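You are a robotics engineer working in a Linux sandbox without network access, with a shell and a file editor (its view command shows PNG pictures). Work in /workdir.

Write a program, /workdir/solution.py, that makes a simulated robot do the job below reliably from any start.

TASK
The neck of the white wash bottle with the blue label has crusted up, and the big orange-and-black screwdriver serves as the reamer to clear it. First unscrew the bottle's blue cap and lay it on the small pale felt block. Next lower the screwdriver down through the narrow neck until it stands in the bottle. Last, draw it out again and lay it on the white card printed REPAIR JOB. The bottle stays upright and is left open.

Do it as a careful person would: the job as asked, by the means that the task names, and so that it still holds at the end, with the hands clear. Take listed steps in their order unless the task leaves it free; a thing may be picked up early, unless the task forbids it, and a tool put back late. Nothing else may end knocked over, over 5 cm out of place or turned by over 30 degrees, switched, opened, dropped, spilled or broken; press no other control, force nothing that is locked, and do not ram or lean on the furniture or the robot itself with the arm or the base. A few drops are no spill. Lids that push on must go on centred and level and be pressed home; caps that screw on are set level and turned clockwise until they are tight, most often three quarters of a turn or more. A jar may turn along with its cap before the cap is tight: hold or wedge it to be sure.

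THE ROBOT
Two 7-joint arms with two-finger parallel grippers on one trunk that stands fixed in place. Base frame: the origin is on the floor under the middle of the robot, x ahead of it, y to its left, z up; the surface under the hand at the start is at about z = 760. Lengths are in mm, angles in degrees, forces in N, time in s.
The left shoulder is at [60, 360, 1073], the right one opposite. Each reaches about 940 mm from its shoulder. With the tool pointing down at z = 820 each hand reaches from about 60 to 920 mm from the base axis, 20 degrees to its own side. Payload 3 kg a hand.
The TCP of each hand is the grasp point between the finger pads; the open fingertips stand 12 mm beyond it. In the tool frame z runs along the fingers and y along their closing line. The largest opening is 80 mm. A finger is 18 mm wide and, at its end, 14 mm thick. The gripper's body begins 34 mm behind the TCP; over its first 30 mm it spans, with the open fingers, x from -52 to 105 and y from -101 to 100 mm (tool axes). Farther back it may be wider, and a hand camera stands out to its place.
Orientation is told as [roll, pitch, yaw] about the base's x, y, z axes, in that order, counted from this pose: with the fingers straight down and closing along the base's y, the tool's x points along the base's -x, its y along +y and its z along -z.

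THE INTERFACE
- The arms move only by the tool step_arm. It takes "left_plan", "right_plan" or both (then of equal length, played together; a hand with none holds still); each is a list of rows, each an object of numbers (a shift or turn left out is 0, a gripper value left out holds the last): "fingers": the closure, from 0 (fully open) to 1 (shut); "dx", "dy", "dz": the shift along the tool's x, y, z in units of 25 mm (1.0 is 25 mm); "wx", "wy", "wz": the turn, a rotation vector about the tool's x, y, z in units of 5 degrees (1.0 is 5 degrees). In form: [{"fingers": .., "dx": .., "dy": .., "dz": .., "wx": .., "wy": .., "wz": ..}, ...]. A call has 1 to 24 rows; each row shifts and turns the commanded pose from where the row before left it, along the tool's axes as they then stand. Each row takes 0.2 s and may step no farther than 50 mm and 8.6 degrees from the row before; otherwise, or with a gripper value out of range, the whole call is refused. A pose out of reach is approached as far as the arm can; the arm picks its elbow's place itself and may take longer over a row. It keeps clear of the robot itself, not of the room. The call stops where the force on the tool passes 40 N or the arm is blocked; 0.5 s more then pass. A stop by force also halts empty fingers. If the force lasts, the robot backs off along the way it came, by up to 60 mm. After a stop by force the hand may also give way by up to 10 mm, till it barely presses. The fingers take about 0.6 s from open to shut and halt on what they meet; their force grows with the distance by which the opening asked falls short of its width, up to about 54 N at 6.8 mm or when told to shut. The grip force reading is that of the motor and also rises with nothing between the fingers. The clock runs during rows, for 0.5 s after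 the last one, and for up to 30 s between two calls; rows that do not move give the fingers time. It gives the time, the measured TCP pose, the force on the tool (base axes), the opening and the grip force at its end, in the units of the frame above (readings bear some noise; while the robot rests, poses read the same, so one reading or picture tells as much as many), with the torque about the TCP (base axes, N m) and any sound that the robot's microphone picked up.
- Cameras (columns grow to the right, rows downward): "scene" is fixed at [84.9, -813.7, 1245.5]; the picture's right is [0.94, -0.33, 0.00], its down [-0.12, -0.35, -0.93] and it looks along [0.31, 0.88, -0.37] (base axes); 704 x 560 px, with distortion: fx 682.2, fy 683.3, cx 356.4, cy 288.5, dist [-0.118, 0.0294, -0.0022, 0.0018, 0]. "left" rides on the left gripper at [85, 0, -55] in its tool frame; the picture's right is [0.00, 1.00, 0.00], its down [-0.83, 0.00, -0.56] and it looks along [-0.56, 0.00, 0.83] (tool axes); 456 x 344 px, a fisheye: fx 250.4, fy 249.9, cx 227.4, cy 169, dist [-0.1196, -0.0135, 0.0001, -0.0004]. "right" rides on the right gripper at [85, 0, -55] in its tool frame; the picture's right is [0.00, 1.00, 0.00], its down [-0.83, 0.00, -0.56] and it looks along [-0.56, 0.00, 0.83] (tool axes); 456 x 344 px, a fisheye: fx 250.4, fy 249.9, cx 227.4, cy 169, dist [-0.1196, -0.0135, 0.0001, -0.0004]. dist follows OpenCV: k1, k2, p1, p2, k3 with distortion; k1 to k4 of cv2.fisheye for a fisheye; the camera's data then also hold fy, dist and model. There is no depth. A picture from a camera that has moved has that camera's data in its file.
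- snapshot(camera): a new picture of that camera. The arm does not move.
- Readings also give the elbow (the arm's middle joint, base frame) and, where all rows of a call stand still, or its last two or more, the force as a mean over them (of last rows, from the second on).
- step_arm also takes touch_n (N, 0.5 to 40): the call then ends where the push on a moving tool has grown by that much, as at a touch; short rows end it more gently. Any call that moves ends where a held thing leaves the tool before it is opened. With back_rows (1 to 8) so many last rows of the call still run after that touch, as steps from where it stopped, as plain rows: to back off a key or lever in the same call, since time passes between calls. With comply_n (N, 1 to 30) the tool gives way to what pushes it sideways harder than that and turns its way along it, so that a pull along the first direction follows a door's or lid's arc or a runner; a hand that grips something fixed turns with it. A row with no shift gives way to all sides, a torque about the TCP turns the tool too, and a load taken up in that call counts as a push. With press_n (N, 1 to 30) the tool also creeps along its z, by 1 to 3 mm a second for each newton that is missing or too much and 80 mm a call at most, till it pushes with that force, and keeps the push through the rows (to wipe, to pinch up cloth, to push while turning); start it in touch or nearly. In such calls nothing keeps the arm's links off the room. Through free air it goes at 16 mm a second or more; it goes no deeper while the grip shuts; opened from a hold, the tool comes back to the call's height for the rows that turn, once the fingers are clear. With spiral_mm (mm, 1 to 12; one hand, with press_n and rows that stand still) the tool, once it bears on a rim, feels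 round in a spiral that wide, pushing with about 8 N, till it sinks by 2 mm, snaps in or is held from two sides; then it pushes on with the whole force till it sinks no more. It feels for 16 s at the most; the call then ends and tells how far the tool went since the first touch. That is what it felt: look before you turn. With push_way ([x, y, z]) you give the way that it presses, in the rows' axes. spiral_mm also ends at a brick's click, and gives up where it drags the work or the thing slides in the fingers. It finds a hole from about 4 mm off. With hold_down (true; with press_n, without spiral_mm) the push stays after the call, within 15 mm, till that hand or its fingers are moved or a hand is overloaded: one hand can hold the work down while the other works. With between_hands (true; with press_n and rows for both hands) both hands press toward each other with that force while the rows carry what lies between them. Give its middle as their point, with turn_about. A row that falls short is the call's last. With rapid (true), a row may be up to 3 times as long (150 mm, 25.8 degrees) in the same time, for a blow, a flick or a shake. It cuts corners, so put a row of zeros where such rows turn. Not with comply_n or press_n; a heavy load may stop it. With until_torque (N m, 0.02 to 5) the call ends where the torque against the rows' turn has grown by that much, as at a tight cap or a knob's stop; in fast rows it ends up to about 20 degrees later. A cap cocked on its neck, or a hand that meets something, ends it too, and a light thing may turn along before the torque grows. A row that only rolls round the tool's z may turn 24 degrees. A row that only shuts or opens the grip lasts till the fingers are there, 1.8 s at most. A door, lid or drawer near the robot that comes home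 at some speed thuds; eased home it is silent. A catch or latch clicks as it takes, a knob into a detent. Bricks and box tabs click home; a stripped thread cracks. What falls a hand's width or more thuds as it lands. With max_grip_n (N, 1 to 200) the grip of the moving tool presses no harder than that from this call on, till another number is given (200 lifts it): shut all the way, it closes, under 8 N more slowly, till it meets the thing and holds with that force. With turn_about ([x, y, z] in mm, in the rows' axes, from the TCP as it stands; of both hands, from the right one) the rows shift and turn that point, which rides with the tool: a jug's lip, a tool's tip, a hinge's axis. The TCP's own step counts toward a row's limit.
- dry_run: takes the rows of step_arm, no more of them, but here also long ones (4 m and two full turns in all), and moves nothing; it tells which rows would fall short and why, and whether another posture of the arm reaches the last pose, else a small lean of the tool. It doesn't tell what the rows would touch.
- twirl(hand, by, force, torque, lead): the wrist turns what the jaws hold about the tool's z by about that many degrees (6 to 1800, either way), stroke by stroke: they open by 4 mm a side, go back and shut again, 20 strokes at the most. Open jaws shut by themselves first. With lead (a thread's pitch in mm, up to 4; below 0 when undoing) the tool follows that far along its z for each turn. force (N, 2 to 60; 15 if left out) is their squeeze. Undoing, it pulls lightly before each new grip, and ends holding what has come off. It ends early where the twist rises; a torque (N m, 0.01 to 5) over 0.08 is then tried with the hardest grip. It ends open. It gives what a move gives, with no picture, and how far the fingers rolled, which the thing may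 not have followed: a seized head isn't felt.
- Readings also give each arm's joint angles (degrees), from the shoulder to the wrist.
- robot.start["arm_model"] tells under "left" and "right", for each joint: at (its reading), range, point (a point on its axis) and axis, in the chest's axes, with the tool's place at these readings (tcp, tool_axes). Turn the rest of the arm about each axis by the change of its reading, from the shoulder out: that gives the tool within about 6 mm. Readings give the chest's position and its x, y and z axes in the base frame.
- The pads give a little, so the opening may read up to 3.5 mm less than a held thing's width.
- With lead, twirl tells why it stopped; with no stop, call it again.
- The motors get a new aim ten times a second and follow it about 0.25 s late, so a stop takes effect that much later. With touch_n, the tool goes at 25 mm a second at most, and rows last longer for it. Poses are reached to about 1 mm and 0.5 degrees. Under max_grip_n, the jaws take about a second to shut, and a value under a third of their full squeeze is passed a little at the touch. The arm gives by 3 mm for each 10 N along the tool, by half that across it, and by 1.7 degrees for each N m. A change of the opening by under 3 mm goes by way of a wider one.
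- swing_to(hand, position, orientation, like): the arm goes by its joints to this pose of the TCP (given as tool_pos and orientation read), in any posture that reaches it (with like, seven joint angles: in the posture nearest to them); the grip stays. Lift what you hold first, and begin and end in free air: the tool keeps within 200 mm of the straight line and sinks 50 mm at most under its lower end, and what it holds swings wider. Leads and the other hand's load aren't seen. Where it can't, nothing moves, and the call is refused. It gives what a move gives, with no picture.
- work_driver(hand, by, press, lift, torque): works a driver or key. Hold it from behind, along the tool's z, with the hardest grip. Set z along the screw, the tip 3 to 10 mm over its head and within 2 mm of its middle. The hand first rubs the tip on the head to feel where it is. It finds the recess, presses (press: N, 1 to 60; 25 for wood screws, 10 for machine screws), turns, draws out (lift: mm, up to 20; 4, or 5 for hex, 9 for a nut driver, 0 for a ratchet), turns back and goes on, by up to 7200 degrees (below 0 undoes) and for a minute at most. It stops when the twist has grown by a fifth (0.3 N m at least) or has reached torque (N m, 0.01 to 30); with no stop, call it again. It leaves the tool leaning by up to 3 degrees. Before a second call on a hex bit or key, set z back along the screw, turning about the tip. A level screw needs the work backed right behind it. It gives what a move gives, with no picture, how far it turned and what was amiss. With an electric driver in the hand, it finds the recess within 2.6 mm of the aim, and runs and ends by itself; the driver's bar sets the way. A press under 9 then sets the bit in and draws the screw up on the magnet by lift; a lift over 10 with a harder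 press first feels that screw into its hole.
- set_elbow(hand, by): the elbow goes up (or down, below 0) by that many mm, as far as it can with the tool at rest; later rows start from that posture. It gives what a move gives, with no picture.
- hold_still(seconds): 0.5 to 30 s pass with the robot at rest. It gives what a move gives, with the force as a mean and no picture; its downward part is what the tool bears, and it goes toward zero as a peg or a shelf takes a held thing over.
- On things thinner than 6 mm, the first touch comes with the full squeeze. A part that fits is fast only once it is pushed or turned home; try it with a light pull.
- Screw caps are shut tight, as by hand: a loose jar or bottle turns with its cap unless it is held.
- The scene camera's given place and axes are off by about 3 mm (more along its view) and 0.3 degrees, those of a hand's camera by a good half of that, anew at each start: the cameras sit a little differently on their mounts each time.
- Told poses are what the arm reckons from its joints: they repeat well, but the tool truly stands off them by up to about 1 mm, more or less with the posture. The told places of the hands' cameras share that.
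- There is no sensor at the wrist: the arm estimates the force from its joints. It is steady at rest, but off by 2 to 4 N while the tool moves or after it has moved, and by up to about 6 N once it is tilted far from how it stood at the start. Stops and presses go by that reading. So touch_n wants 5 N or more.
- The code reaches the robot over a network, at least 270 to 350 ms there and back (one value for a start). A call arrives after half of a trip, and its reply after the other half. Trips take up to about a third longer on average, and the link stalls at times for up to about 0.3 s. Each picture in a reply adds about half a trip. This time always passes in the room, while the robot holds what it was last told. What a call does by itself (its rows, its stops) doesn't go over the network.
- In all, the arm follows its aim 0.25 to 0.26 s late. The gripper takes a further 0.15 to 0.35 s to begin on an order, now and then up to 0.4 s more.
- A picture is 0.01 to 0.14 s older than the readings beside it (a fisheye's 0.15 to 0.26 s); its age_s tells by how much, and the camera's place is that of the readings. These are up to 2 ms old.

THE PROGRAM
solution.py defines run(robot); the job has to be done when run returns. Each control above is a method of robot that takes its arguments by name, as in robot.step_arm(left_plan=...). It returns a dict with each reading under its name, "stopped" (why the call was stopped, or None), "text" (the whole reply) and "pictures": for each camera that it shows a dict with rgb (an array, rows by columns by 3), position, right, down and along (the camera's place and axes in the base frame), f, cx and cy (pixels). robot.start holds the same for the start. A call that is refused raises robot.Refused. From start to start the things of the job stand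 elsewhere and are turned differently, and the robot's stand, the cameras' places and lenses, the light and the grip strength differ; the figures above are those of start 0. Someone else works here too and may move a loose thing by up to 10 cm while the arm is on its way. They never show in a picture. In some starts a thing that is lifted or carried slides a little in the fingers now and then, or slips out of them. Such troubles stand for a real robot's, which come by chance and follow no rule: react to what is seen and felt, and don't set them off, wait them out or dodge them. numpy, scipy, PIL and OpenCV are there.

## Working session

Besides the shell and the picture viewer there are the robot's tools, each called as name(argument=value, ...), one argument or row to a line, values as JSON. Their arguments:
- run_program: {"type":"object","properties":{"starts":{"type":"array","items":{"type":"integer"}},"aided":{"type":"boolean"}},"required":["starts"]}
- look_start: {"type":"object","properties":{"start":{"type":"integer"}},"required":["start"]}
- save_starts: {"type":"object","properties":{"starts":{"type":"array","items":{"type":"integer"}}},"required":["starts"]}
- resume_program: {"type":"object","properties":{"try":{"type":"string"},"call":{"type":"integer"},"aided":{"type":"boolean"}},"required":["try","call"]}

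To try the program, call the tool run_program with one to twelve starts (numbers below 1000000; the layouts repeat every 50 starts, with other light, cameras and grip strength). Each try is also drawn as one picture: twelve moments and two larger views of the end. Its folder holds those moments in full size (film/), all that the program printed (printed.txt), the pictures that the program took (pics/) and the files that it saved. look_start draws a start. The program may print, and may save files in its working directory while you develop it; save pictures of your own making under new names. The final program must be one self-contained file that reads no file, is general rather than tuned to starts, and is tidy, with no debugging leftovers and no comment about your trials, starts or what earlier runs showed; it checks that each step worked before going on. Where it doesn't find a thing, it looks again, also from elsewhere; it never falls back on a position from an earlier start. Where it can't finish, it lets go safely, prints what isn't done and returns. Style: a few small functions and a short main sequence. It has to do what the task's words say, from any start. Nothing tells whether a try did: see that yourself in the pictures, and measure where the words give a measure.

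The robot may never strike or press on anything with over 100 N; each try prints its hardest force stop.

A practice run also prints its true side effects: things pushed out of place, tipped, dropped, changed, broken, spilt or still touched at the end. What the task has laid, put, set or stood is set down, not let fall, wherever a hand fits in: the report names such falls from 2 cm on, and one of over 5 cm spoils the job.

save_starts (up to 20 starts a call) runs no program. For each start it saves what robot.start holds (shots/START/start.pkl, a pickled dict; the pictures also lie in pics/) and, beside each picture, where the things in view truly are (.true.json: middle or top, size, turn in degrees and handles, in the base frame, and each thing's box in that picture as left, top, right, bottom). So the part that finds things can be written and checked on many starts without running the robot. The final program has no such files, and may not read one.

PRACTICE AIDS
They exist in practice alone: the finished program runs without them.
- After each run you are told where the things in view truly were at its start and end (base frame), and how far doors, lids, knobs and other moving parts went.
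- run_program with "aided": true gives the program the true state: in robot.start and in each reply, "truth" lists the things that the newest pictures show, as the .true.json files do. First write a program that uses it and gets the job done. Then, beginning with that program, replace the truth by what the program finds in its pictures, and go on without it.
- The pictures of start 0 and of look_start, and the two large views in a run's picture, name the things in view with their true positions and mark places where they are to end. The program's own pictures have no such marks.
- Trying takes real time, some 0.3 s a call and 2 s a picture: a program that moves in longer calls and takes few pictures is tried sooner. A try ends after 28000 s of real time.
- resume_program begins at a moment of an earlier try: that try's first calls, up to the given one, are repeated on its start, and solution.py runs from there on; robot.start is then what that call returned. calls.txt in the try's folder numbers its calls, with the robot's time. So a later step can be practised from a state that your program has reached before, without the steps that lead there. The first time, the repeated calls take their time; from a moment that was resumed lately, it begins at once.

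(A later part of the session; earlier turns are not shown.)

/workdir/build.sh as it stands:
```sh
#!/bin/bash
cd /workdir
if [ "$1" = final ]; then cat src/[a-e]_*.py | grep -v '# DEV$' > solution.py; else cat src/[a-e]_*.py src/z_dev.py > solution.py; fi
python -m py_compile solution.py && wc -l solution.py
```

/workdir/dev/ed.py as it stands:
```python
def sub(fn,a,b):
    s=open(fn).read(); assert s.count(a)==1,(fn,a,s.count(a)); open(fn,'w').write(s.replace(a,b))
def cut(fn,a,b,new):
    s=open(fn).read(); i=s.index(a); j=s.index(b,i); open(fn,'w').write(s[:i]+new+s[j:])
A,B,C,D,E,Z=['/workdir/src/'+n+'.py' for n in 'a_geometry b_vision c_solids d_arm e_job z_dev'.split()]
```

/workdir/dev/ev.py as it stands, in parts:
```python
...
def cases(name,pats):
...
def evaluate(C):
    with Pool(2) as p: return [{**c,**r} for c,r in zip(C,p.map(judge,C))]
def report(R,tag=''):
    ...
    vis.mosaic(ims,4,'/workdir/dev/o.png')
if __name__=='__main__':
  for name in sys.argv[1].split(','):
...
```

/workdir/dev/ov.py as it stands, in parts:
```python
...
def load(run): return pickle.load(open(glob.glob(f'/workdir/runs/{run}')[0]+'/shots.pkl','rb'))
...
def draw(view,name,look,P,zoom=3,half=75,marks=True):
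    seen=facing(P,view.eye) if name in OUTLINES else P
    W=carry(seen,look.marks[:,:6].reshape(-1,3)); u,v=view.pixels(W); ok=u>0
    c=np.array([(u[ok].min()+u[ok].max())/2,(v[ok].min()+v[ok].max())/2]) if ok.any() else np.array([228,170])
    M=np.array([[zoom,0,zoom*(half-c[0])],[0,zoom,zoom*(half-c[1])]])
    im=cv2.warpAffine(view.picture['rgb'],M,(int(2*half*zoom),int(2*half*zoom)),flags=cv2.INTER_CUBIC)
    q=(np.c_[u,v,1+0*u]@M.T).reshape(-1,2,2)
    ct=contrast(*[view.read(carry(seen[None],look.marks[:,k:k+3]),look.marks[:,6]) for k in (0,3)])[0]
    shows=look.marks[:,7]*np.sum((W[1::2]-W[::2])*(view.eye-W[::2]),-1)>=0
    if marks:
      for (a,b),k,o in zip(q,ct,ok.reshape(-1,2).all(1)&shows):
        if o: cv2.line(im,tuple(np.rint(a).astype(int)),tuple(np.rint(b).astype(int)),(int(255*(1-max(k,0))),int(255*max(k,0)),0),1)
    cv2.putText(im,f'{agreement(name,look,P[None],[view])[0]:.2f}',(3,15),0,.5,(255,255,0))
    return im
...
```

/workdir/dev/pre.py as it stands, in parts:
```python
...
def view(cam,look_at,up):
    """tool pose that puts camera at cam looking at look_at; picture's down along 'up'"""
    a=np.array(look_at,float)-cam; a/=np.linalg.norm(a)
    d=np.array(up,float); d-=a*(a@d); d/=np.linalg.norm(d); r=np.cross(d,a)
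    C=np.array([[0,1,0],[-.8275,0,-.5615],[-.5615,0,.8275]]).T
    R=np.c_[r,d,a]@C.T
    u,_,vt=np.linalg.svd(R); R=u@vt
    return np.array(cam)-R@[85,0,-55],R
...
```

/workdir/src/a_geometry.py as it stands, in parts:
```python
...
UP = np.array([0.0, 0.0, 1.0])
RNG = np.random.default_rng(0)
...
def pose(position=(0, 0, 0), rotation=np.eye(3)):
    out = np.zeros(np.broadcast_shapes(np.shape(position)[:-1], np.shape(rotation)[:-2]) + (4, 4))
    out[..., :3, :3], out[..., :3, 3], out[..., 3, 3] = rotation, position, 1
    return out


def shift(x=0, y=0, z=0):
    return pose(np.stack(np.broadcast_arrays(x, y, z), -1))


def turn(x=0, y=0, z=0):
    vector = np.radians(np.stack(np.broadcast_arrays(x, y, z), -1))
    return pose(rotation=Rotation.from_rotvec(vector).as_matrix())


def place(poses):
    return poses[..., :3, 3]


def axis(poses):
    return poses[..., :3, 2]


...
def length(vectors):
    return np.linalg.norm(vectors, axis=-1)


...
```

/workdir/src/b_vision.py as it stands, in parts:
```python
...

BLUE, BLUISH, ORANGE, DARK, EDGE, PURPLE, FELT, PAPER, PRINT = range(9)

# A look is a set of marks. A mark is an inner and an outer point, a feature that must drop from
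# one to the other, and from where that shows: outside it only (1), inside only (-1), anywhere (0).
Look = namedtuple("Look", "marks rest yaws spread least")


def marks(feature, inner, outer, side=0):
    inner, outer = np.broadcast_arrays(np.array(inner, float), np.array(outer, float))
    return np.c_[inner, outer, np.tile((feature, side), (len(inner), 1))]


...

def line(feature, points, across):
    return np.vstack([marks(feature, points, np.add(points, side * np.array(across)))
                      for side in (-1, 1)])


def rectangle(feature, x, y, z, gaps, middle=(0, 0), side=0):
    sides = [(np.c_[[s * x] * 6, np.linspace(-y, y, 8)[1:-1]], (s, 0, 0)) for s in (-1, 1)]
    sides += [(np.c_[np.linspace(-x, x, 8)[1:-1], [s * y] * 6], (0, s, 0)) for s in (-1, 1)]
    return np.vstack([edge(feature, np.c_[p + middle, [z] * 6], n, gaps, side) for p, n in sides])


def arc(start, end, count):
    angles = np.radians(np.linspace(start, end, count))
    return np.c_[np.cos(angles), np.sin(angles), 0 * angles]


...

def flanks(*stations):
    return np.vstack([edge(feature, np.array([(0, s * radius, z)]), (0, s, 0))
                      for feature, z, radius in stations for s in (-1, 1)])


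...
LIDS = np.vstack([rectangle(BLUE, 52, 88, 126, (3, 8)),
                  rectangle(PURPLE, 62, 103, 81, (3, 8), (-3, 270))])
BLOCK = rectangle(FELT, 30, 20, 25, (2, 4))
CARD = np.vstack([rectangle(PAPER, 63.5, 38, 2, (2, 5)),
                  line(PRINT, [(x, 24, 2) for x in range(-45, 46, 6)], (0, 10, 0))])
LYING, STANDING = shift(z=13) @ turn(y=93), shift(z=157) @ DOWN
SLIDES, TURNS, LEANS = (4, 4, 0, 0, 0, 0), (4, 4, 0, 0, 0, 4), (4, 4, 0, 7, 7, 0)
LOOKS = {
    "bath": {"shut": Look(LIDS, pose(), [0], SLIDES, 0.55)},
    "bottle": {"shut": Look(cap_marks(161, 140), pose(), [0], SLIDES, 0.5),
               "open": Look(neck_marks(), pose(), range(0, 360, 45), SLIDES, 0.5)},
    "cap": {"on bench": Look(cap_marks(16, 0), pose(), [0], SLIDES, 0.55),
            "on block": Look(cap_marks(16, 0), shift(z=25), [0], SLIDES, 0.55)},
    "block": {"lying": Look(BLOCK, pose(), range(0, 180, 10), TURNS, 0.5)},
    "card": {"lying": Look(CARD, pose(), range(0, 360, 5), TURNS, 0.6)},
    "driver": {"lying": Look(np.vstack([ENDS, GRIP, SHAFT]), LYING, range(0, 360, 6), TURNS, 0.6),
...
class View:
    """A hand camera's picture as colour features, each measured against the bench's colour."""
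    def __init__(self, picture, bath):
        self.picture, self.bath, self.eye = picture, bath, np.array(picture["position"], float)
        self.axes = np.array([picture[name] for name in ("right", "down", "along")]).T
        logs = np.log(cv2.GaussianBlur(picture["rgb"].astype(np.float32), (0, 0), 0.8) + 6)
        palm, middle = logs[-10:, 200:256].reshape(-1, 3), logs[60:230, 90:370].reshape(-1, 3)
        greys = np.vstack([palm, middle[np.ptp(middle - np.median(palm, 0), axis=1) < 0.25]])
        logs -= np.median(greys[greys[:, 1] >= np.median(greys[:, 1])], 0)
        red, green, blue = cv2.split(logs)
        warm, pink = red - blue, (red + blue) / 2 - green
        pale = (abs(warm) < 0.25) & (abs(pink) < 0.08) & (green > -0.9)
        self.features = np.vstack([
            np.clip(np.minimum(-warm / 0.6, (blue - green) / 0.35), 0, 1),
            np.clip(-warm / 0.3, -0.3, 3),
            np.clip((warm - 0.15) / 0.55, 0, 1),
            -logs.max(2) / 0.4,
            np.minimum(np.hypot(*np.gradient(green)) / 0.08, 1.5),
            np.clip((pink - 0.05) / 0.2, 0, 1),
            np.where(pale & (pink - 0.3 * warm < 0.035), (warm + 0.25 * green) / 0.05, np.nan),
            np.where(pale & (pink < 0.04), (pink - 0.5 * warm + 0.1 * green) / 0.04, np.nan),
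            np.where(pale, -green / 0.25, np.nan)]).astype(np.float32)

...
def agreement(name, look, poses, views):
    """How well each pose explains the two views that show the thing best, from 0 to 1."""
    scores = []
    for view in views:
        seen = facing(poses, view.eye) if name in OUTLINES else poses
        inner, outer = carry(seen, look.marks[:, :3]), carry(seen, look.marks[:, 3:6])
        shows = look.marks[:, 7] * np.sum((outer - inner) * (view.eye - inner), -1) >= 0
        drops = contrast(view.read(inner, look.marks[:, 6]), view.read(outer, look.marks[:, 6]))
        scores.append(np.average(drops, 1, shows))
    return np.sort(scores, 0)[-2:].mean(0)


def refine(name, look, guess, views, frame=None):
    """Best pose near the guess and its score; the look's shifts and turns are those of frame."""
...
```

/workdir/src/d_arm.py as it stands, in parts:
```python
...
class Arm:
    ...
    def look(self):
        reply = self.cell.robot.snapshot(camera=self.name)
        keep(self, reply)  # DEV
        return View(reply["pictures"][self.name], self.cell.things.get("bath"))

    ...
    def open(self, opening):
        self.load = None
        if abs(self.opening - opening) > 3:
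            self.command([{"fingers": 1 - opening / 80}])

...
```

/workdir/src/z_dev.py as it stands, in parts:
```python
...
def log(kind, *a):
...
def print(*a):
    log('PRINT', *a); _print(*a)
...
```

View /workdir/dev/o.png

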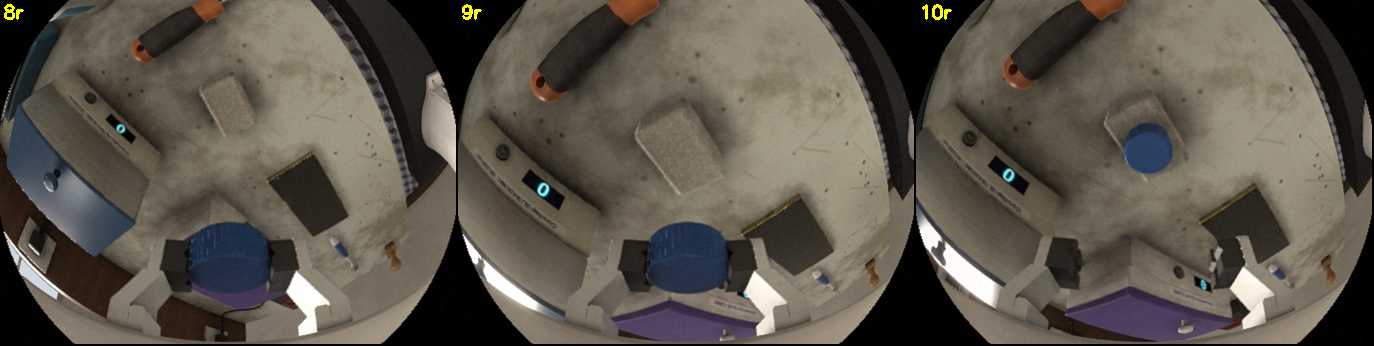

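```bash
cd /workdir/dev && cat > s3.py <<'E'
from ev import *
out=[]
for d in sorted(glob.glob('/workdir/runs/01[1-3]_*')):
  A=[]
  for i,s in enumerate(pickle.load(open(d+'/shots.pkl','rb'))):
    rgb=s['pic']['rgb'].astype(np.float32)
    logs=np.log(cv2.GaussianBlur(rgb,(0,0),0.8)+6)
    palm, middle = logs[-10:, 200:256].reshape(-1, 3), logs[60:230, 90:370].reshape(-1, 3)
    greys = np.vstack([palm, middle[np.ptp(middle - np.median(palm, 0), axis=1) < 0.25]])
    ref=np.median(greys[greys[:, 1] >= np.median(greys[:, 1])], 0)
    g=middle[np.argsort(np.ptp(middle,axis=1)-0.3*middle[:,1])[:len(middle)//2]]
    r2=np.median(g,0)
    ch=lambda v:np.array([v[0]-v[2],(v[0]+v[2])/2-v[1],v[1]])
    A.append(np.r_[ch(ref),ch(r2)-ch(ref)])
  A=np.array(A); print(d[-12:],np.round(np.median(A[:,:3],0),2),'diff min',np.round(A[:,3:].min(0),2),'max',np.round(A[:,3:].max(0),2),'med',np.round(np.median(A[:,3:],0),3))
R=[]
for d in sorted(glob.glob('/workdir/shots/*/start.pkl')):
  st=pickle.load(open(d,'rb'))
  for cam in('left','right'):
    logs=np.log(st['pictures'][cam]['rgb'].astype(np.float32)+6); p=np.median(logs[-10:,200:256].reshape(-1,3),0); R.append(ch(p))
print(np.round(np.percentile(R,[0,5,50,95,100],axis=0),2))
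E
python s3.py
```

```text
s/011_start0 [ 0.17 -0.04  4.92] diff min [-0.05 -0.2  -0.12] max [0.25 0.01 0.47] med [ 0.001  0.001 -0.023]
/011_start13 [-0.03 -0.01  5.13] diff min [-0.   -0.02 -0.12] max [ 0.05  0.   -0.  ] med [ 0.002 -0.001 -0.027]
/012_start13 [-0.02 -0.01  5.11] diff min [ 0.   -0.01 -0.29] max [ 0.04  0.01 -0.  ] med [ 0.007 -0.002 -0.033]
/012_start51 [0.14 0.01 5.04] diff min [-0.01 -0.   -0.06] max [ 0.01  0.01 -0.  ] med [ 0.    -0.    -0.012]
/012_start52 [ 0.04 -0.02  5.31] diff min [-0.   -0.   -0.07] max [ 0.01  0.   -0.  ] med [ 0.001 -0.    -0.01 ]
/012_start53 [0.01 0.02 5.01] diff min [-0.01 -0.01 -0.06] max [ 0.01  0.01 -0.  ] med [ 0.001 -0.    -0.018]
/012_start54 [-0.01 -0.    5.15] diff min [-0.   -0.01 -0.13] max [ 0.02  0.01 -0.  ] med [ 0.002 -0.001 -0.014]
/012_start56 [ 0.1  -0.01  5.11] diff min [-0.01 -0.01 -0.33] max [0.07 0.02 0.  ] med [ 0.002 -0.    -0.016]
013_start102 [ 0.11 -0.02  5.08] diff min [-0.01 -0.   -0.07] max [ 0.01  0.   -0.  ] med [ 0.001 -0.    -0.015]
/013_start55 [0.   0.01 5.16] diff min [-0.01 -0.   -0.07] max [ 0.01  0.   -0.  ] med [ 0.003 -0.    -0.016]
/013_start58 [0.06 0.   5.15] diff min [-0.01 -0.01 -0.1 ] max [ 0.01  0.   -0.  ] med [ 0.    0.   -0.02]
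/013_start66 [-0.04  0.01  4.97] diff min [-0.   -0.01 -0.1 ] max [ 0.02  0.   -0.  ] med [ 0.002 -0.001 -0.009]
/013_start68 [ 0.12 -0.01  4.86] diff min [-0.01 -0.02 -0.07] max [ 0.06  0.01 -0.  ] med [ 0.003 -0.    -0.016]
/013_start70 [ 0.16 -0.03  5.11] diff min [-0.01 -0.   -0.12] max [0.02 0.   0.  ] med [ 0.002 -0.    -0.024]
/013_start76 [0.12 0.01 4.99] diff min [-0.01 -0.01 -0.11] max [ 0.03  0.   -0.  ] med [ 0.    -0.    -0.026]
/013_start78 [ 0.11 -0.03  5.23] diff min [-0.01 -0.   -0.08] max [0.01 0.   0.  ] med [ 0.001  0.    -0.015]
/013_start81 [0.02 0.   5.16] diff min [-0.   -0.01 -0.07] max [0.02 0.   0.  ] med [ 0.003 -0.001 -0.017]
/013_start82 [ 0.11 -0.03  5.09] diff min [-0.07 -0.01 -0.1 ] max [ 0.02  0.01 -0.  ] med [ 0.    0.   -0.01]
[[-0.07 -0.02  4.44]
 [-0.02 -0.02  4.59]
 [ 0.07 -0.    4.81]
 [ 0.17  0.02  5.01]
 [ 0.31  0.03  5.54]]
```

```bash
cd /workdir && python - <<'E'
import sys; sys.path.insert(0,'dev')
from ed import *
cut(B,"        palm, middle = logs[-10:","        red, green, blue","""        middle = logs[60:230, 90:370].reshape(-1, 3)
        palest = np.argsort(np.ptp(middle, axis=1) - 0.3 * middle[:, 1])[:len(middle) // 2]
        logs -= np.median(middle[palest], 0)
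""")
sub(B,"""# A look is a set of marks. A mark is an inner and an outer point, a feature that must drop from
# one to the other, and from where that shows: outside it only (1), inside only (-1), anywhere (0).
""","""# A look is a set of marks: pairs of points, with a feature that drops from the first to the second.
""")
cut(B,"def marks(","def line(",'''def marks(feature, inner, outer):
    inner, outer = np.broadcast_arrays(np.array(inner, float), np.array(outer, float))
    return np.c_[inner, outer, np.full(len(inner), feature)]


def edge(feature, points, outward, gaps=(1.5, 4)):
    steps = [gap * np.array(outward) for gap in gaps]
    return np.vstack([marks(feature, points - step, points + step) for step in steps])


''')
sub(B,"gaps, middle=(0, 0), side=0):","gaps, middle=(0, 0)):")
sub(B,"n, gaps, side) for","n, gaps) for")
sub(B,"""        shows = look.marks[:, 7] * np.sum((outer - inner) * (view.eye - inner), -1) >= 0
""","")
sub(B,"scores.append(np.average(drops, 1, shows))","scores.append(drops.mean(1))")
sub('dev/ov.py',"    shows=look.marks[:,7]*np.sum((W[1::2]-W[::2])*(view.eye-W[::2]),-1)>=0\n","    shows=True\n")
E
./build.sh; cd dev; cat > s4.py <<'E'
from ev import *
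V0=S.View
def mk(fn):
    class V(V0):
        def __init__(s,p,b):
            V0.__init__(s,p,b)
            logs=np.log(cv2.GaussianBlur(p["rgb"].astype(np.float32),(0,0),0.8)+6); middle=logs[60:230,90:370].reshape(-1,3)
            logs-=np.median(middle[np.argsort(np.ptp(middle,axis=1)-0.3*middle[:,1])[:len(middle)//2]],0)
            r,g,b=cv2.split(logs); warm,pink=r-b,(r+b)/2-g
            s.features=np.vstack([s.features,*fn(warm,pink,g)]).astype(np.float32)
    return V
G=lambda a,s:cv2.GaussianBlur(a.astype(np.float32),(0,0),s)
def pale(w,p,g): return (abs(w)<0.25)&(abs(p)<0.08)&(g>-0.9)&(p-0.3*w<0.035)
def inter(feature,out,z=0):
    a=arc(0,360,25)[:-1]; k=1/np.maximum(abs(a[:,0])/30,abs(a[:,1])/20); p=a*k[:,None]
    return marks(feature,0.6*p+25*UP,p+out*a+z*UP)
def v1(w,p,g):
    ok=pale(w,p,g); n=lambda a:np.where(ok,a,np.nan)
    W=G(np.where(ok,w,0),1.5)/(G(ok,1.5)+1e-6)
    bench=ok&(g>-0.45)
    e=np.hypot(*np.gradient(g))
    return [np.where(bench,W/0.045,np.nan),np.where(ok,(w+0.1*g)/0.04,np.nan),np.where(ok,-np.minimum(e/0.03,1.5),-1.5),np.where(ok,np.minimum(e/0.03,1.5),1.5),
            np.where(ok,np.clip((w+0.15*g)/0.04,-0.7,3),-0.3)]
def ridge(feature,gap):
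    m=rectangle(feature,30,20,25,(gap,)); m[:,3:6]=m[:,:3]; m[:,:3]=(m[:,3:6]+rectangle(feature,30,20,25,(gap,))[:,3:6])/2; return m
variants={
 'base':BLOCK,
 '+inter':np.vstack([BLOCK,inter(9,22)]),
 '+inter2':np.vstack([BLOCK,inter(9,22),inter(9,35)]),
 'w.1':rectangle(10,30,20,25,(2,4)),
 'w.1+inter':np.vstack([rectangle(10,30,20,25,(2,4)),inter(9,22)]),
 '+ridge':np.vstack([BLOCK,ridge(12,5)]),
 '+ridge+inter':np.vstack([BLOCK,ridge(12,5),inter(9,22)]),
 'abs':rectangle(13,30,20,25,(2,4)),
 'abs+inter':np.vstack([rectangle(13,30,20,25,(2,4)),inter(9,22)]),
 'abs+ridge+inter':np.vstack([rectangle(13,30,20,25,(2,4)),ridge(12,5),inter(9,22)]),
}
if __name__=='__main__':
  S.View=mk(v1); C=cases('block',['01[1-3]_*'])
  for k,m in variants.items():
    LOOKS['block']['lying']=LOOKS['block']['lying']._replace(marks=m); report(evaluate(C),k)
E
python s4.py
```

```text
1193 solution.py
base confirm lying n 40 40 true [0.44 0.53 0.68 0.81] false [0.43 0.5  0.54 0.55] missed 0 beaten 1 err [3.6 5.  5.5]
base search lying n 51 38 true [0.53 0.57 0.63 0.78] false [0.48 0.53 0.55 0.57] missed 1 beaten 0 err [ 3.   5.4 10.3]
+inter confirm lying n 40 40 true [0.47 0.51 0.66 0.81] false [0.31 0.42 0.42 0.45] missed 0 beaten 0 err [3.6 5.  6. ]
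+inter search lying n 51 38 true [0.5  0.53 0.64 0.75] false [0.4  0.42 0.45 0.47] missed 1 beaten 0 err [ 3.   5.5 10.3]
+inter2 confirm lying n 40 40 true [0.41 0.54 0.63 0.77] false [0.35 0.43 0.46 0.49] missed 0 beaten 0 err [3.7 5.2 6. ]
+inter2 search lying n 51 38 true [0.48 0.53 0.63 0.72] false [0.45 0.49 0.5  0.51] missed 1 beaten 1 err [ 2.8  5.4 10.2]
w.1 confirm lying n 40 40 true [0.57 0.62 0.74 0.89] false [0.38 0.46 0.5  0.5 ] missed 0 beaten 0 err [3.9 5.6 5.8]
w.1 search lying n 51 38 true [0.45 0.55 0.67 0.77] false [0.45 0.51 0.54 0.59] missed 1 beaten 1 err [ 3.8  6.9 10.8]
w.1+inter confirm lying n 40 40 true [0.52 0.58 0.68 0.86] false [0.38 0.48 0.5  0.51] missed 0 beaten 0 err [3.9 5.6 6.2]
w.1+inter search lying n 51 38 true [0.5  0.53 0.64 0.77] false [0.47 0.52 0.53 0.54] missed 1 beaten 0 err [ 3.9  6.6 10.2]
+ridge confirm lying n 40 40 true [0.38 0.53 0.63 0.71] false [0.39 0.45 0.48 0.52] missed 0 beaten 1 err [3.  4.8 6.3]
+ridge search lying n 51 38 true [0.48 0.54 0.61 0.69] false [0.42 0.47 0.51 0.53] missed 0 beaten 0 err [2.5 4.4 6.7]
+ridge+inter confirm lying n 40 40 true [0.47 0.49 0.63 0.71] false [0.31 0.36 0.36 0.38] missed 0 beaten 0 err [3.  4.6 6.3]
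+ridge+inter search lying n 51 38 true [0.51 0.54 0.63 0.7 ] false [0.36 0.39 0.4  0.43] missed 0 beaten 0 err [2.5 4.6 6.8]
abs confirm lying n 40 40 true [0.63 0.69 0.82 0.91] false [0.43 0.53 0.56 0.6 ] missed 0 beaten 0 err [3.1 5.3 6. ]
abs search lying n 51 38 true [0.29 0.47 0.67 0.76] false [0.45 0.51 0.58 0.61] missed 1 beaten 2 err [ 3.3  5.6 10.2]
abs+inter confirm lying n 40 40 true [0.54 0.66 0.79 0.84] false [0.38 0.44 0.46 0.48] missed 0 beaten 0 err [3.1 5.3 5.9]
abs+inter search lying n 51 38 true [0.39 0.51 0.63 0.75] false [0.46 0.51 0.55 0.58] missed 1 beaten 2 err [ 3.4  6.2 10.1]
abs+ridge+inter confirm lying n 40 40 true [0.53 0.58 0.71 0.76] false [0.33 0.41 0.41 0.42] missed 0 beaten 0 err [2.8 4.6 6. ]
abs+ridge+inter search lying n 51 38 true [0.38 0.53 0.6  0.69] false [0.4  0.45 0.47 0.52] missed 0 beaten 1 err [2.6 4.9 8.9]
```

```bash
cd /workdir/dev; cat > s5.py <<'E'
from s4 import *
def v2(w,p,g):
    ok=pale(w,p,g)
    W=G(np.where(ok,w,0),1.5)/(G(ok,1.5)+1e-6)
    bench=ok&(g>-0.45)
    e=np.hypot(*np.gradient(g))
    return [np.where(bench,W/0.045,np.nan),  #9
            np.where(bench,w/0.045,np.nan),  #10
            np.where(ok,w/0.045,np.nan),     #11
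            np.where(ok,np.minimum(e/0.03,1.5),1.5), #12
            np.minimum(e/0.03,1.5), #13
            np.minimum(e/0.04,1.5), #14
            np.where(ok,(w+0.18*g)/0.04,np.nan), #15
            np.where(bench,(w+0.1*g)/0.035,np.nan), #16
            ]
def inter2(feature,out,z=0):
    m=rectangle(feature,30,20,25,(1,)); n=(m[:,3:6]-m[:,:3])/2; p=m[:,:3]+n
    return marks(feature,p-8*n,p+out*n+(z-25)*UP)
R=lambda ft,g=(2,4):rectangle(ft,30,20,25,g)
variants={
 'a':[BLOCK,ridge(12,5),inter2(9,22)],
 'b':[BLOCK,ridge(13,5),inter2(10,22)],
 'c':[BLOCK,ridge(EDGE,5),inter2(10,22)],
 'd':[BLOCK,ridge(14,5),inter2(11,22)],
 'e':[R(15),ridge(14,5),inter2(10,22)],
 'f':[R(15,(3,)),ridge(14,5),inter2(10,22)],
 'g':[R(FELT,(3,)),ridge(14,5),inter2(10,22)],
 'h':[R(FELT,(3,)),ridge(14,5),inter2(10,15,25)],
 'i':[R(FELT,(3,)),ridge(14,5),inter2(16,15,25)],
 'j':[R(FELT,(3,)),ridge(14,5),inter2(FELT,15,25)],
 'k':[R(FELT,(3,)),ridge(14,5),inter2(10,12,12),inter2(10,22)],
}
if __name__=='__main__':
  S.View=mk(v2); C=cases('block',['01[1-3]_*'])
  for k,m in variants.items():
    LOOKS['block']['lying']=LOOKS['block']['lying']._replace(marks=np.vstack(m)); report(evaluate(C),k)
E
python s5.py
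```

```text
a confirm lying n 40 40 true [0.46 0.48 0.61 0.72] false [0.31 0.34 0.37 0.39] missed 0 beaten 0 err [2.9 4.8 6. ]
a search lying n 51 38 true [0.48 0.52 0.63 0.69] false [0.36 0.4  0.42 0.46] missed 0 beaten 0 err [2.4 4.4 6.5]
b confirm lying n 40 40 true [0.46 0.48 0.61 0.72] false [0.32 0.34 0.36 0.39] missed 0 beaten 0 err [2.8 4.8 6.1]
b search lying n 51 38 true [0.47 0.53 0.63 0.69] false [0.36 0.4  0.43 0.47] missed 0 beaten 0 err [2.3 4.4 7. ]
c confirm lying n 40 40 true [0.43 0.47 0.6  0.68] false [0.29 0.34 0.35 0.38] missed 0 beaten 0 err [2.7 4.5 6.8]
c search lying n 51 38 true [0.5  0.54 0.63 0.68] false [0.35 0.39 0.42 0.45] missed 0 beaten 0 err [2.7 4.2 6.8]
d confirm lying n 40 40 true [0.47 0.49 0.62 0.72] false [0.32 0.34 0.35 0.38] missed 0 beaten 0 err [2.9 4.7 6.2]
d search lying n 51 38 true [0.51 0.54 0.64 0.71] false [0.41 0.45 0.48 0.49] missed 0 beaten 0 err [2.5 4.4 6.6]
e confirm lying n 40 40 true [0.52 0.54 0.64 0.75] false [0.32 0.37 0.38 0.39] missed 0 beaten 0 err [2.8 4.6 6. ]
e search lying n 51 38 true [0.52 0.56 0.65 0.73] false [0.38 0.43 0.46 0.5 ] missed 0 beaten 0 err [2.7 4.5 6.9]
f confirm lying n 40 40 true [0.5  0.57 0.62 0.72] false [0.31 0.38 0.4  0.42] missed 0 beaten 0 err [2.7 4.5 6.1]
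f search lying n 51 38 true [0.5  0.55 0.64 0.71] false [0.41 0.45 0.47 0.5 ] missed 0 beaten 0 err [2.6 4.5 6.5]
g confirm lying n 40 40 true [0.47 0.54 0.61 0.7 ] false [0.29 0.36 0.36 0.39] missed 0 beaten 0 err [3.  4.5 6.3]
g search lying n 51 38 true [0.51 0.54 0.62 0.7 ] false [0.38 0.41 0.46 0.48] missed 0 beaten 0 err [2.5 4.5 6.3]
h confirm lying n 40 40 true [0.47 0.49 0.64 0.68] false [0.32 0.37 0.4  0.4 ] missed 0 beaten 0 err [2.7 4.5 6.3]
h search lying n 51 38 true [0.45 0.52 0.62 0.7 ] false [0.37 0.41 0.43 0.44] missed 0 beaten 0 err [2.6 4.6 6.3]
i confirm lying n 40 40 true [0.43 0.47 0.64 0.7 ] false [0.34 0.4  0.43 0.45] missed 0 beaten 0 err [2.7 4.5 6.2]
i search lying n 51 38 true [0.47 0.55 0.63 0.71] false [0.38 0.42 0.45 0.45] missed 0 beaten 0 err [2.6 4.5 6.4]
j confirm lying n 40 40 true [0.36 0.4  0.56 0.61] false [0.39 0.46 0.49 0.49] missed 0 beaten 4 err [2.6 4.5 6.3]
j search lying n 51 38 true [0.49 0.51 0.58 0.65] false [0.42 0.47 0.49 0.55] missed 0 beaten 0 err [2.6 4.4 6.4]
k confirm lying n 40 40 true [0.45 0.51 0.6  0.7 ] false [0.34 0.41 0.45 0.47] missed 0 beaten 0 err [2.7 4.5 6.3]
k search lying n 51 38 true [0.44 0.53 0.64 0.69] false [0.43 0.47 0.48 0.49] missed 0 beaten 1 err [2.5 4.6 6.5]
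```

```bash
cd /workdir && python - <<'E'
import sys; sys.path.insert(0,'dev')
from ed import *
sub(B,"BLUE, BLUISH, ORANGE, DARK, EDGE, PURPLE, FELT, PAPER, PRINT = range(9)","BLUE, BLUISH, ORANGE, DARK, EDGE, PURPLE, FELT, WARM, PAPER, PRINT = range(10)")
cut(B,"def line(","def arc(",'''def rectangle(x, y, z):
    """Points along a level rectangle, and the outward direction at each."""
    sides = [((s * x, t * y, z), (s, 0, 0)) for s in (-1, 1) for t in np.arange(-5, 6, 2) / 7]
    sides += [((t * x, s * y, z), (0, s, 0)) for s in (-1, 1) for t in np.arange(-5, 6, 2) / 7]
    return np.array(sides).swapaxes(0, 1)


''')
sub(B,"def flanks(",'''def lid_marks():
    rim, outward = rectangle(62, 103, 81)
    return np.vstack([edge(BLUE, *rectangle(52, 88, 126), (3, 8)),
                      edge(PURPLE, rim + (-3, 270, 0), outward, (3, 8))])


def block_marks():
    rim, outward = rectangle(30, 20, 25)
    return np.vstack([edge(FELT, rim, outward, (2, 4)), marks(EDGE, rim, rim - 5 * outward),
                      marks(WARM, rim - 8 * outward, rim + 22 * outward - 25 * UP)])


def card_marks():
    title = np.array([(x, 24, 2) for x in range(-45, 46, 6)])
    return np.vstack([edge(PAPER, *rectangle(63.5, 38, 2), (2, 5)),
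                      marks(PRINT, title, title + (0, 10, 0)), marks(PRINT, title, title - (0, 10, 0))])


def flanks(''')
cut(B,"LIDS = ","LYING, STANDING","")
sub(B,"Look(LIDS,","Look(lid_marks(),"); sub(B,"Look(BLOCK, pose(), range(0, 180, 10), TURNS, 0.5)","Look(block_marks(), pose(), range(0, 180, 10), TURNS, 0.48)"); sub(B,"Look(CARD,","Look(card_marks(),")
sub(B,"""            np.where(pale & (pink - 0.3 * warm < 0.035), (warm + 0.25 * green) / 0.05, np.nan),
""","""            np.where(beige, (warm + 0.22 * green) / 0.045, np.nan),
            np.where(beige & (green > -0.45), warm / 0.045, np.nan),
""")
sub(B,"        self.features = np.vstack([","        beige = pale & (pink - 0.3 * warm < 0.035)\n        self.features = np.vstack([")
E
./build.sh; cd dev; python ev.py block,card '01[1-3]_*'; cat > null.py <<'E'
from ev import *
def nul(c):
    v=S.View(c['pic'],c['bath']); out=[]
    for k in range(6):
        a=RNG.uniform(0,6.28); r=RNG.uniform(25,100); g=shift(r*np.cos(a),r*np.sin(a))@c['at']
        if c['state']!='standing': g=pose(place(g))@turn(z=RNG.uniform(-30,30))@pose(rotation=g[:3,:3])
        best=0
        for st,L in LOOKS[c['name']].items():
            if st!=c['state'] and c['name']!='bottle': continue
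            P,sc=refine(c['name'],L,g,[v])
            if length(place(P)-place(g))<10: best=max(best,sc)
        out.append(best)
    return out
for name in sys.argv[1].split(','):
    C=[c for c in cases(name,sys.argv[2:]) if c['kind']=='confirm']
    with Pool(2) as p: N=np.concatenate(p.map(nul,C))
    print(name,len(N),np.round(np.percentile(N,[50,90,97,99,100]),2))
E
python null.py bottle,cap,block,card,driver '01[1-3]_*'
```

```text
1204 solution.py
block confirm lying n 40 40 true [0.45 0.49 0.61 0.7 ] false [0.3  0.34 0.37 0.37] missed 0 beaten 0 err [2.7 4.5 6.8]
block search lying n 51 38 true [0.5  0.55 0.64 0.69] false [0.36 0.39 0.44 0.45] missed 0 beaten 0 err [2.7 4.3 6.8]
card confirm lying n 45 45 true [0.26 0.32 0.54 0.6 ] false [0.43 0.51 0.53 0.55] missed 3 beaten 3 err [1.7 3.  3.5]
card search lying n 51 25 true [0.77 0.81 0.84 0.87] false [0.49 0.54 0.56 0.57] missed 0 beaten 0 err [1.4 3.7 5.7]
bottle 702 [0.01 0.21 0.27 0.33 0.39]
cap 102 [0.   0.01 0.03 0.05 0.12]
block 240 [0.   0.16 0.21 0.31 0.4 ]
card 270 [0.   0.17 0.32 0.4  0.48]
driver 594 [0.   0.09 0.21 0.28 0.33]/workdir/dev/ev.py:24: RuntimeWarning: invalid value encountered in arccos
  c['vis']=ok.mean(); c['off']=np.degrees(np.arccos((W.mean(0)-v.eye)@v.axes[:,2]/length(W.mean(0)-v.eye))); c['far']=length(W.mean(0)-v.eye)
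```

View /workdir/dev/o.png

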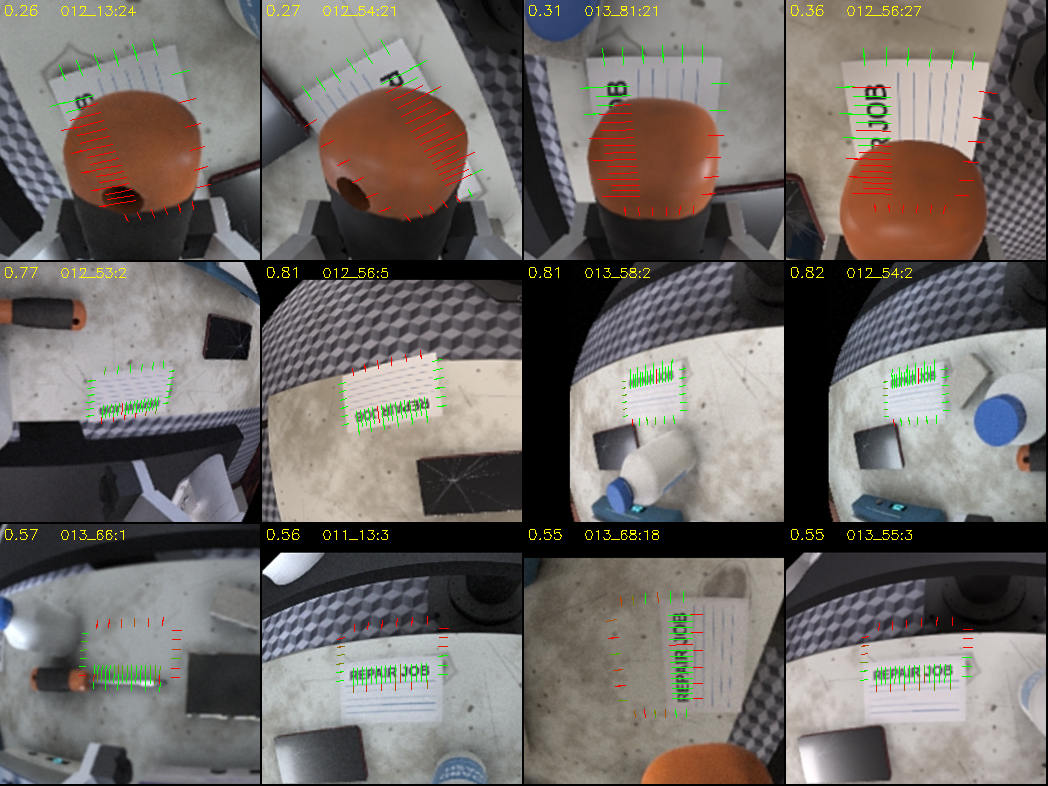

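```bash
cd /workdir/dev; cat > s6.py <<'E'
from ev import *
R=evaluate([c for c in cases('card',['01[1-3]_*']) if c['kind']=='confirm'])
import itertools
for k,g in itertools.groupby(R,lambda r:r['run']):
    print(k,' | '.join('%d far%.0f %.2f/%.2f f%.2f'%(r['i'],r['far'],r['loc'][1],r['true'][0],r['false'][0]) for r in g))
E
python s6.py 2>/dev/null
```

```text
011_0 19 far280 0.66/0.66 f0.51 | 20 far174 0.60/0.60 f0.51 | 21 far192 0.60/0.58 f-1.00
012_13 23 far290 0.51/0.51 f0.35 | 24 far194 0.26/-1.00 f0.35 | 25 far210 0.70/0.72 f0.44
012_51 19 far273 0.94/0.94 f0.46 | 20 far182 0.54/0.54 f0.42 | 21 far195 0.67/0.65 f0.38
012_53 20 far272 0.90/0.90 f0.50 | 21 far182 0.42/0.42 f0.41 | 22 far198 0.60/0.60 f0.38
012_54 20 far285 0.58/0.58 f0.42 | 21 far189 0.27/-1.00 f0.34 | 22 far205 0.59/0.59 f0.52
012_56 26 far271 0.82/0.80 f0.50 | 27 far184 0.39/0.36 f0.31 | 28 far197 0.55/0.56 f0.38
013_102 21 far283 0.93/0.93 f0.51 | 22 far199 0.44/0.44 f0.39 | 23 far210 0.71/0.71 f0.41
013_55 20 far275 0.89/0.89 f0.51 | 21 far184 0.54/0.54 f0.44 | 22 far198 0.62/0.62 f0.47
013_58 20 far270 0.89/0.89 f0.49 | 21 far178 0.58/0.60 f0.47 | 22 far195 0.62/0.62 f0.44
013_68 18 far271 0.92/0.92 f0.55 | 19 far183 0.51/0.51 f0.38 | 20 far198 0.65/0.65 f0.46
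013_70 20 far273 0.93/0.93 f0.54 | 21 far185 0.55/0.49 f0.40 | 22 far200 0.59/0.58 f0.39
013_76 22 far273 0.93/0.93 f0.48 | 23 far184 0.52/0.52 f0.37 | 24 far198 0.70/0.70 f0.44
013_78 20 far269 0.89/0.87 f0.49 | 21 far176 0.71/0.71 f0.52 | 22 far190 0.51/0.51 f0.43
013_81 20 far286 0.60/0.60 f0.35 | 21 far191 0.31/-1.00 f0.37 | 22 far208 0.73/0.73 f0.48
013_82 28 far271 0.95/0.95 f0.46 | 29 far181 0.49/0.49 f0.43 | 30 far196 0.74/0.74 f0.41
```

```bash
cd /workdir; grep -h -B3 -A3 "PRINT" runs/01[23]_*/log.txt | grep -v -e recognise -e err | cut -c1-220 | head -120; python - <<'E'
import glob,re
for f in sorted(glob.glob('/workdir/runs/01[23]_*/calls.txt')):
    for l in open(f):
        if 'twirl' in l: print(f[-22:-10],l[:300].strip())
E
```

```text
 31.3 look 18 L t 228.60
 31.6 PRINT lay_driver: a thing has moved
 31.6 slide L [492 13 1037] miss 1.32 0.14 [5 21 12 118 76 95 41] F [2 2 1] 
 33.4 swing L [525 223 1122] [-2 -2 3 117 38 90 21] off 3.35 
 33.4 swing L [476 472 1278] [-14 -25 -1 115 -0 85 0] off 0.90 
--
 33.5 look 19 R t 239.30
 33.8 PRINT lay_driver: a thing has moved
 35.4 swing R [476 -471 1278] [-14 -25 -1 115 -0 85 0] off 1.50 
 35.4 enter L cost 3.79 [432.7 -83.1 967.0 | 46 -82 47] gap 12.07 links 58.97 [4 30 27 120 81 80 33]
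 35.4 swing L [526 223 1113] [-4 -2 6 117 37 88 20] off 5.27 
--
 35.4 look 20 L t 248.50
 35.8 PRINT lay_driver: a thing has moved
 35.8 slide L [488 12 1037] miss 0.78 0.12 [-3 22 21 119 75 93 40] F [-0 1 0] 
 37.5 enter L cost 3.60 [436.9 -85.4 967.0 | 68 -70 71] gap 12.07 links 72.95 [17 18 18 136 120 72 18]
 37.5 swing L [437 25 1037] [6 -0 15 148 109 80 28] off 4.03 
--
 23.2 step lay_cap 120.40
 24.7 PRINT lay_cap: there is no clear way for the left arm
 26.2 PRINT lay_cap: there is no clear way for the left arm
 27.7 PRINT lay_cap: there is no clear way for the left arm
 29.3 PRINT lay_cap: there is no clear way for the left arm
 30.8 PRINT lay_cap: there is no clear way for the left arm
 32.2 PRINT lay_cap: there is no clear way for the left arm
 32.2 PRINT Not done: lay_cap
 32.3 swing R [326 142 1118] [-10 63 106 104 -60 97 -190] off 2.26 
 32.3 swing R [432 -1 989] [-10 34 70 108 -40 93 -127] off 1.42 
 32.3 swing R [535 -241 1075] [-16 5 39 111 -21 90 -63] off 3.29 
--
 23.5 look 17 L t 178.00
 23.8 PRINT lay_driver: a thing has moved
 25.8 enter L cost 2.06 [351.7 155.9 966.8 | 56 -91 38] gap 12.00 links 73.14 [-3 2 7 149 60 90 31]
 25.8 look 18 L t 178.00
--
 22.8 look 17 R t 177.70
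 23.2 PRINT lay_driver: a thing has moved
 25.0 enter R cost 3.52 [399.9 76.2 967.0 | -68 -69 -71] gap 12.07 links 73.10 [4 16 33 142 121 71 15]
 25.0 swing R [400 -34 1037] [0 -6 21 155 110 82 29] off 4.96 
 25.0 look 18 R t 181.80
--
 69.1 look 23 R t 260.80
 69.4 PRINT lay_driver: a thing has moved
 70.7 enter R cost 2.38 [733.9 26.7 967.0 | -80 -79 -61] gap 12.00 links 72.30 [2 47 23 84 76 57 56]
 70.7 swing R [734 -83 1037] [-8 36 22 91 73 67 59] off 1.11 
 70.7 look 24 R t 264.10
--
 12.3 slide L [411 116 781] miss 0.79 0.22 [24 34 22 124 -45 72 -11] F [0 -1 1] 
 12.3 grip left 32.00
 12.4 slide L [411 116 971] miss 51.87 0.60 [21 14 27 127 -35 81 -22] F [-1 -1 1] stopped in row 7 (left hand): the held thing left the tool; the commanded pose is now the measured one
 12.4 PRINT stand_driver: the driver slipped out of the left hand
 12.8 enter L cost 7.20 [376.6 185.9 1011.6 | -0 -162 -0] gap 85.21 links 72.94 [7 -19 18 145 13 71 16]
 12.9 swing L [377 186 1012] [7 -20 17 145 14 70 16] off 0.46 
 12.9 look 11 L t 142.60
--
 25.9 slide L [363 183 776] miss 1.18 0.49 [41 14 -11 160 -18 9 -44] F [0 -1 1] 
 25.9 grip left 5.10
 25.9 slide L [363 183 966] miss 0.60 0.16 [40 -24 -8 160 -11 48 -50] F [0 -2 -0] 
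 26.1 PRINT stand_driver: there is no way to free the handle
 26.2 PRINT stand_driver: there is no way to free the handle
 26.3 PRINT stand_driver: there is no way to free the handle
 26.4 PRINT stand_driver: there is no way to free the handle
 26.5 PRINT stand_driver: there is no way to free the handle
 26.6 PRINT stand_driver: there is no way to free the handle
 26.6 PRINT Not done: stand_driver
 26.6 swing L [476 472 1278] [-14 -25 -1 115 -0 85 0] off 0.90 
 26.6 end 173.50
--
 19.5 step lay_cap 91.80
 20.6 swing L [244 116 1104] [50 -17 34 144 -44 107 7] off 0.76 
 20.6 PRINT lay_cap: it found no way there; nothing moved
 20.9 swing L [476 472 1278] [-14 -25 -1 115 -0 85 0] off 0.80 
 20.9 enter R cost 1.66 [343.6 155.7 799.5 | -125 -129 -0] gap 38.50 links 72.35 [16 45 45 115 -49 42 -180]
 21.0 swing R [344 156 969] [2 28 64 115 -31 56 -190] off 0.49 
--
 21.2 slide R [346 161 806] miss 0.85 0.55 [16 45 46 114 -49 43 -179] F [-0 0 1] 
 21.2 slide R [346 161 794] miss 1.73 0.15 [17 46 45 113 -49 42 -178] F [-1 -0 4] 
 21.2 lower right False -4.30
 21.2 PRINT lay_cap: the cap did not come to rest where it should
 21.2 slide R [346 161 874] miss 2.78 0.40 [11 38 53 115 -42 48 -182] F [-2 1 -1] 
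 21.3 slide R [344 156 970] miss 0.35 0.32 [2 29 65 115 -32 56 -190] F [-1 1 -2] 
 21.5 enter R cost 1.19 [346.0 160.6 799.5 | -126 -128 -0] gap 38.50 links 72.39 [20 43 42 114 -45 40 -181]
--
 21.1 step lay_cap 100.90
 22.6 swing R [440 25 1158] [-36 24 100 106 -40 88 -143] off 1.16 
 22.6 PRINT lay_cap: it found no way there; nothing moved
 23.8 swing R [520 -127 1099] [-27 7 64 110 -26 87 -96] off 2.40 
 23.8 swing R [541 -306 1167] [-24 -9 35 112 -13 86 -48] off 1.43 
 23.8 swing R [476 -472 1278] [-14 -25 -0 115 -0 85 -0] off 0.50 
--
 20.8 slide R [305 432 809] miss 0.68 0.65 [50 78 48 50 -51 54 -184] F [0 -0 2] 
 20.8 slide R [305 432 797] miss 2.89 0.22 [50 80 48 49 -51 54 -185] F [0 -1 4] 
 20.8 lower right False -3.24
 20.8 PRINT lay_cap: the cap did not come to rest where it should
 20.8 slide R [305 432 878] miss 2.38 0.28 [48 72 50 54 -49 58 -184] F [1 -0 -0] 
 20.8 slide R [306 427 973] miss 0.74 0.51 [46 65 55 54 -48 66 -184] F [1 -0 -0] 
 21.1 enter R cost 5.72 [304.7 431.9 802.9 | -118 -122 -14] gap 40.54 links 35.11 [50 78 47 50 -49 54 -185]
--
 21.3 slide R [305 431 809] miss 0.49 0.57 [49 79 49 50 -50 55 -189] F [0 -1 0] 
 21.3 slide R [305 431 797] miss 2.63 0.36 [50 80 48 49 -51 54 -188] F [0 -1 5] 
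 21.3 lower right False -3.44
 21.3 PRINT lay_cap: the cap did not come to rest where it should
 21.3 slide R [305 431 878] miss 2.97 0.25 [47 72 50 54 -48 59 -187] F [1 -0 0] 
 21.4 slide R [305 432 973] miss 0.71 0.46 [48 65 52 51 -45 66 -186] F [1 -0 0] 
 21.6 enter R cost 5.67 [305.4 431.4 802.9 | -115 -124 -14] gap 40.54 links 37.34 [50 79 48 49 -49 54 -189]
--
 26.2 slide L [296 132 1072] miss 1.04 0.37 [11 2 0 139 52 120 28] F [-0 -5 -2] 
 26.2 slide L [296 132 956] miss 95.89 0.35 [11 5 0 139 51 118 26] F [-1 -5 -1] stopped in row 6 (left hand): the force on the tool changed by as much as was asked; the commanded pose now lies on the row's line, as far a
 26.2 lower left True 101.89
 26.2 PRINT stand_driver: the driver did not come to rest where it should
 26.2 slide L [296 132 1072] miss 0.33 0.30 [11 2 0 139 52 120 28] F [-0 -5 -3] 
 26.2 slide L [297 139 1112] miss 0.70 0.30 [11 -2 0 137 52 124 34] F [-1 -5 -2] 
 26.6 swing R [469 -165 1208] [-2 -27 18 128 24 71 -39] off 0.30 
/012_start13 31 115.7 s twirl
/012_start51 23 92.0 s twirl
/012_start52 30 114.3 s twirl
/012_start53 28 91.9 s twirl
/012_start54 24 81.5 s twirl
/012_start56 40 157.8 s twirl
013_start102 23 86.8 s twirl
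/013_start55 27 91.6 s twirl
/013_start58 27 94.8 s twirl
/013_start66 29 98.0 s twirl
/013_start68 22 86.7 s twirl
/013_start70 28 102.4 s twirl
/013_start76 26 85.6 s twirl
/013_start78 29 94.5 s twirl
/013_start81 25 86.4 s twirl
/013_start82 27 91.4 s twirl
```

```bash
cd /workdir/dev; cat > s7.py <<'E'
from ev import *
L=LOOKS['driver']['standing']
for d in sorted(glob.glob('/workdir/runs/01[3]_*')):
    sh=pickle.load(open(d+'/shots.pkl','rb')); prev=None; o=[]
    for i,s in enumerate(sh):
        for kind,n,fit in s['asked']:
            if n=='driver' and kind=='confirm' and fit and fit[1]=='standing':
                t=s['truth'].get('driver'); v=View(s['pic'],None)
                a=lambda P:'(%.0f,%.0f)'%tuple(np.degrees(-axis(P)[:2]))
                if not o: 
                    lean=90-t['tilt']; o.append('true lean %d yaw %d -> (%.0f,%.0f)'%(lean,t['yaw'],*(lean*np.array([np.cos(np.radians(t['yaw'])),np.sin(np.radians(t['yaw']))]))))
                    first=v
                two=refine('driver',L,fit[0],[v,first])[0]
                o.append(a(fit[0])+'/'+a(two))
    print(d[-6:],' '.join(o))
E
python s7.py
```

```text
art102 true lean 4 yaw -6 -> (4,-0) (-3,4)/(-3,4) (-2,3)/(-3,3) (-4,4)/(-4,4)
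tart55 true lean 2 yaw 68 -> (1,2) (3,-4)/(3,-4) (3,-2)/(3,-2) (2,-1)/(3,-2)
tart58 true lean 1 yaw 37 -> (1,1) (-5,-6)/(-5,-6) (-5,-7)/(-5,-7) (-5,-9)/(-6,-9)
tart66 
tart68 true lean 4 yaw -77 -> (1,-4) (3,2)/(3,2) (-3,-0)/(3,3) (-3,-1)/(2,2)
tart70 true lean 0 yaw -113 -> (-0,-0) (5,3)/(5,2) (4,1)/(5,2) (4,2)/(5,5)
tart76 true lean -1 yaw 155 -> (1,-0) (7,1)/(6,1) (5,-3)/(6,-1) (-1,-13)/(6,-1)
tart78 true lean 6 yaw -46 -> (4,-4) (-2,6)/(-1,7) (-1,6)/(-1,6) (-1,5)/(-1,6)
tart81 true lean 3 yaw -30 -> (3,-1) (-0,-0)/(-0,-0) (-1,-0)/(-0,-0) (-1,-0)/(-0,-0)
tart82 true lean -1 yaw -69 -> (-0,1) (-1,8)/(-1,8) (-4,6)/(-1,8) (-5,6)/(-1,9)
```

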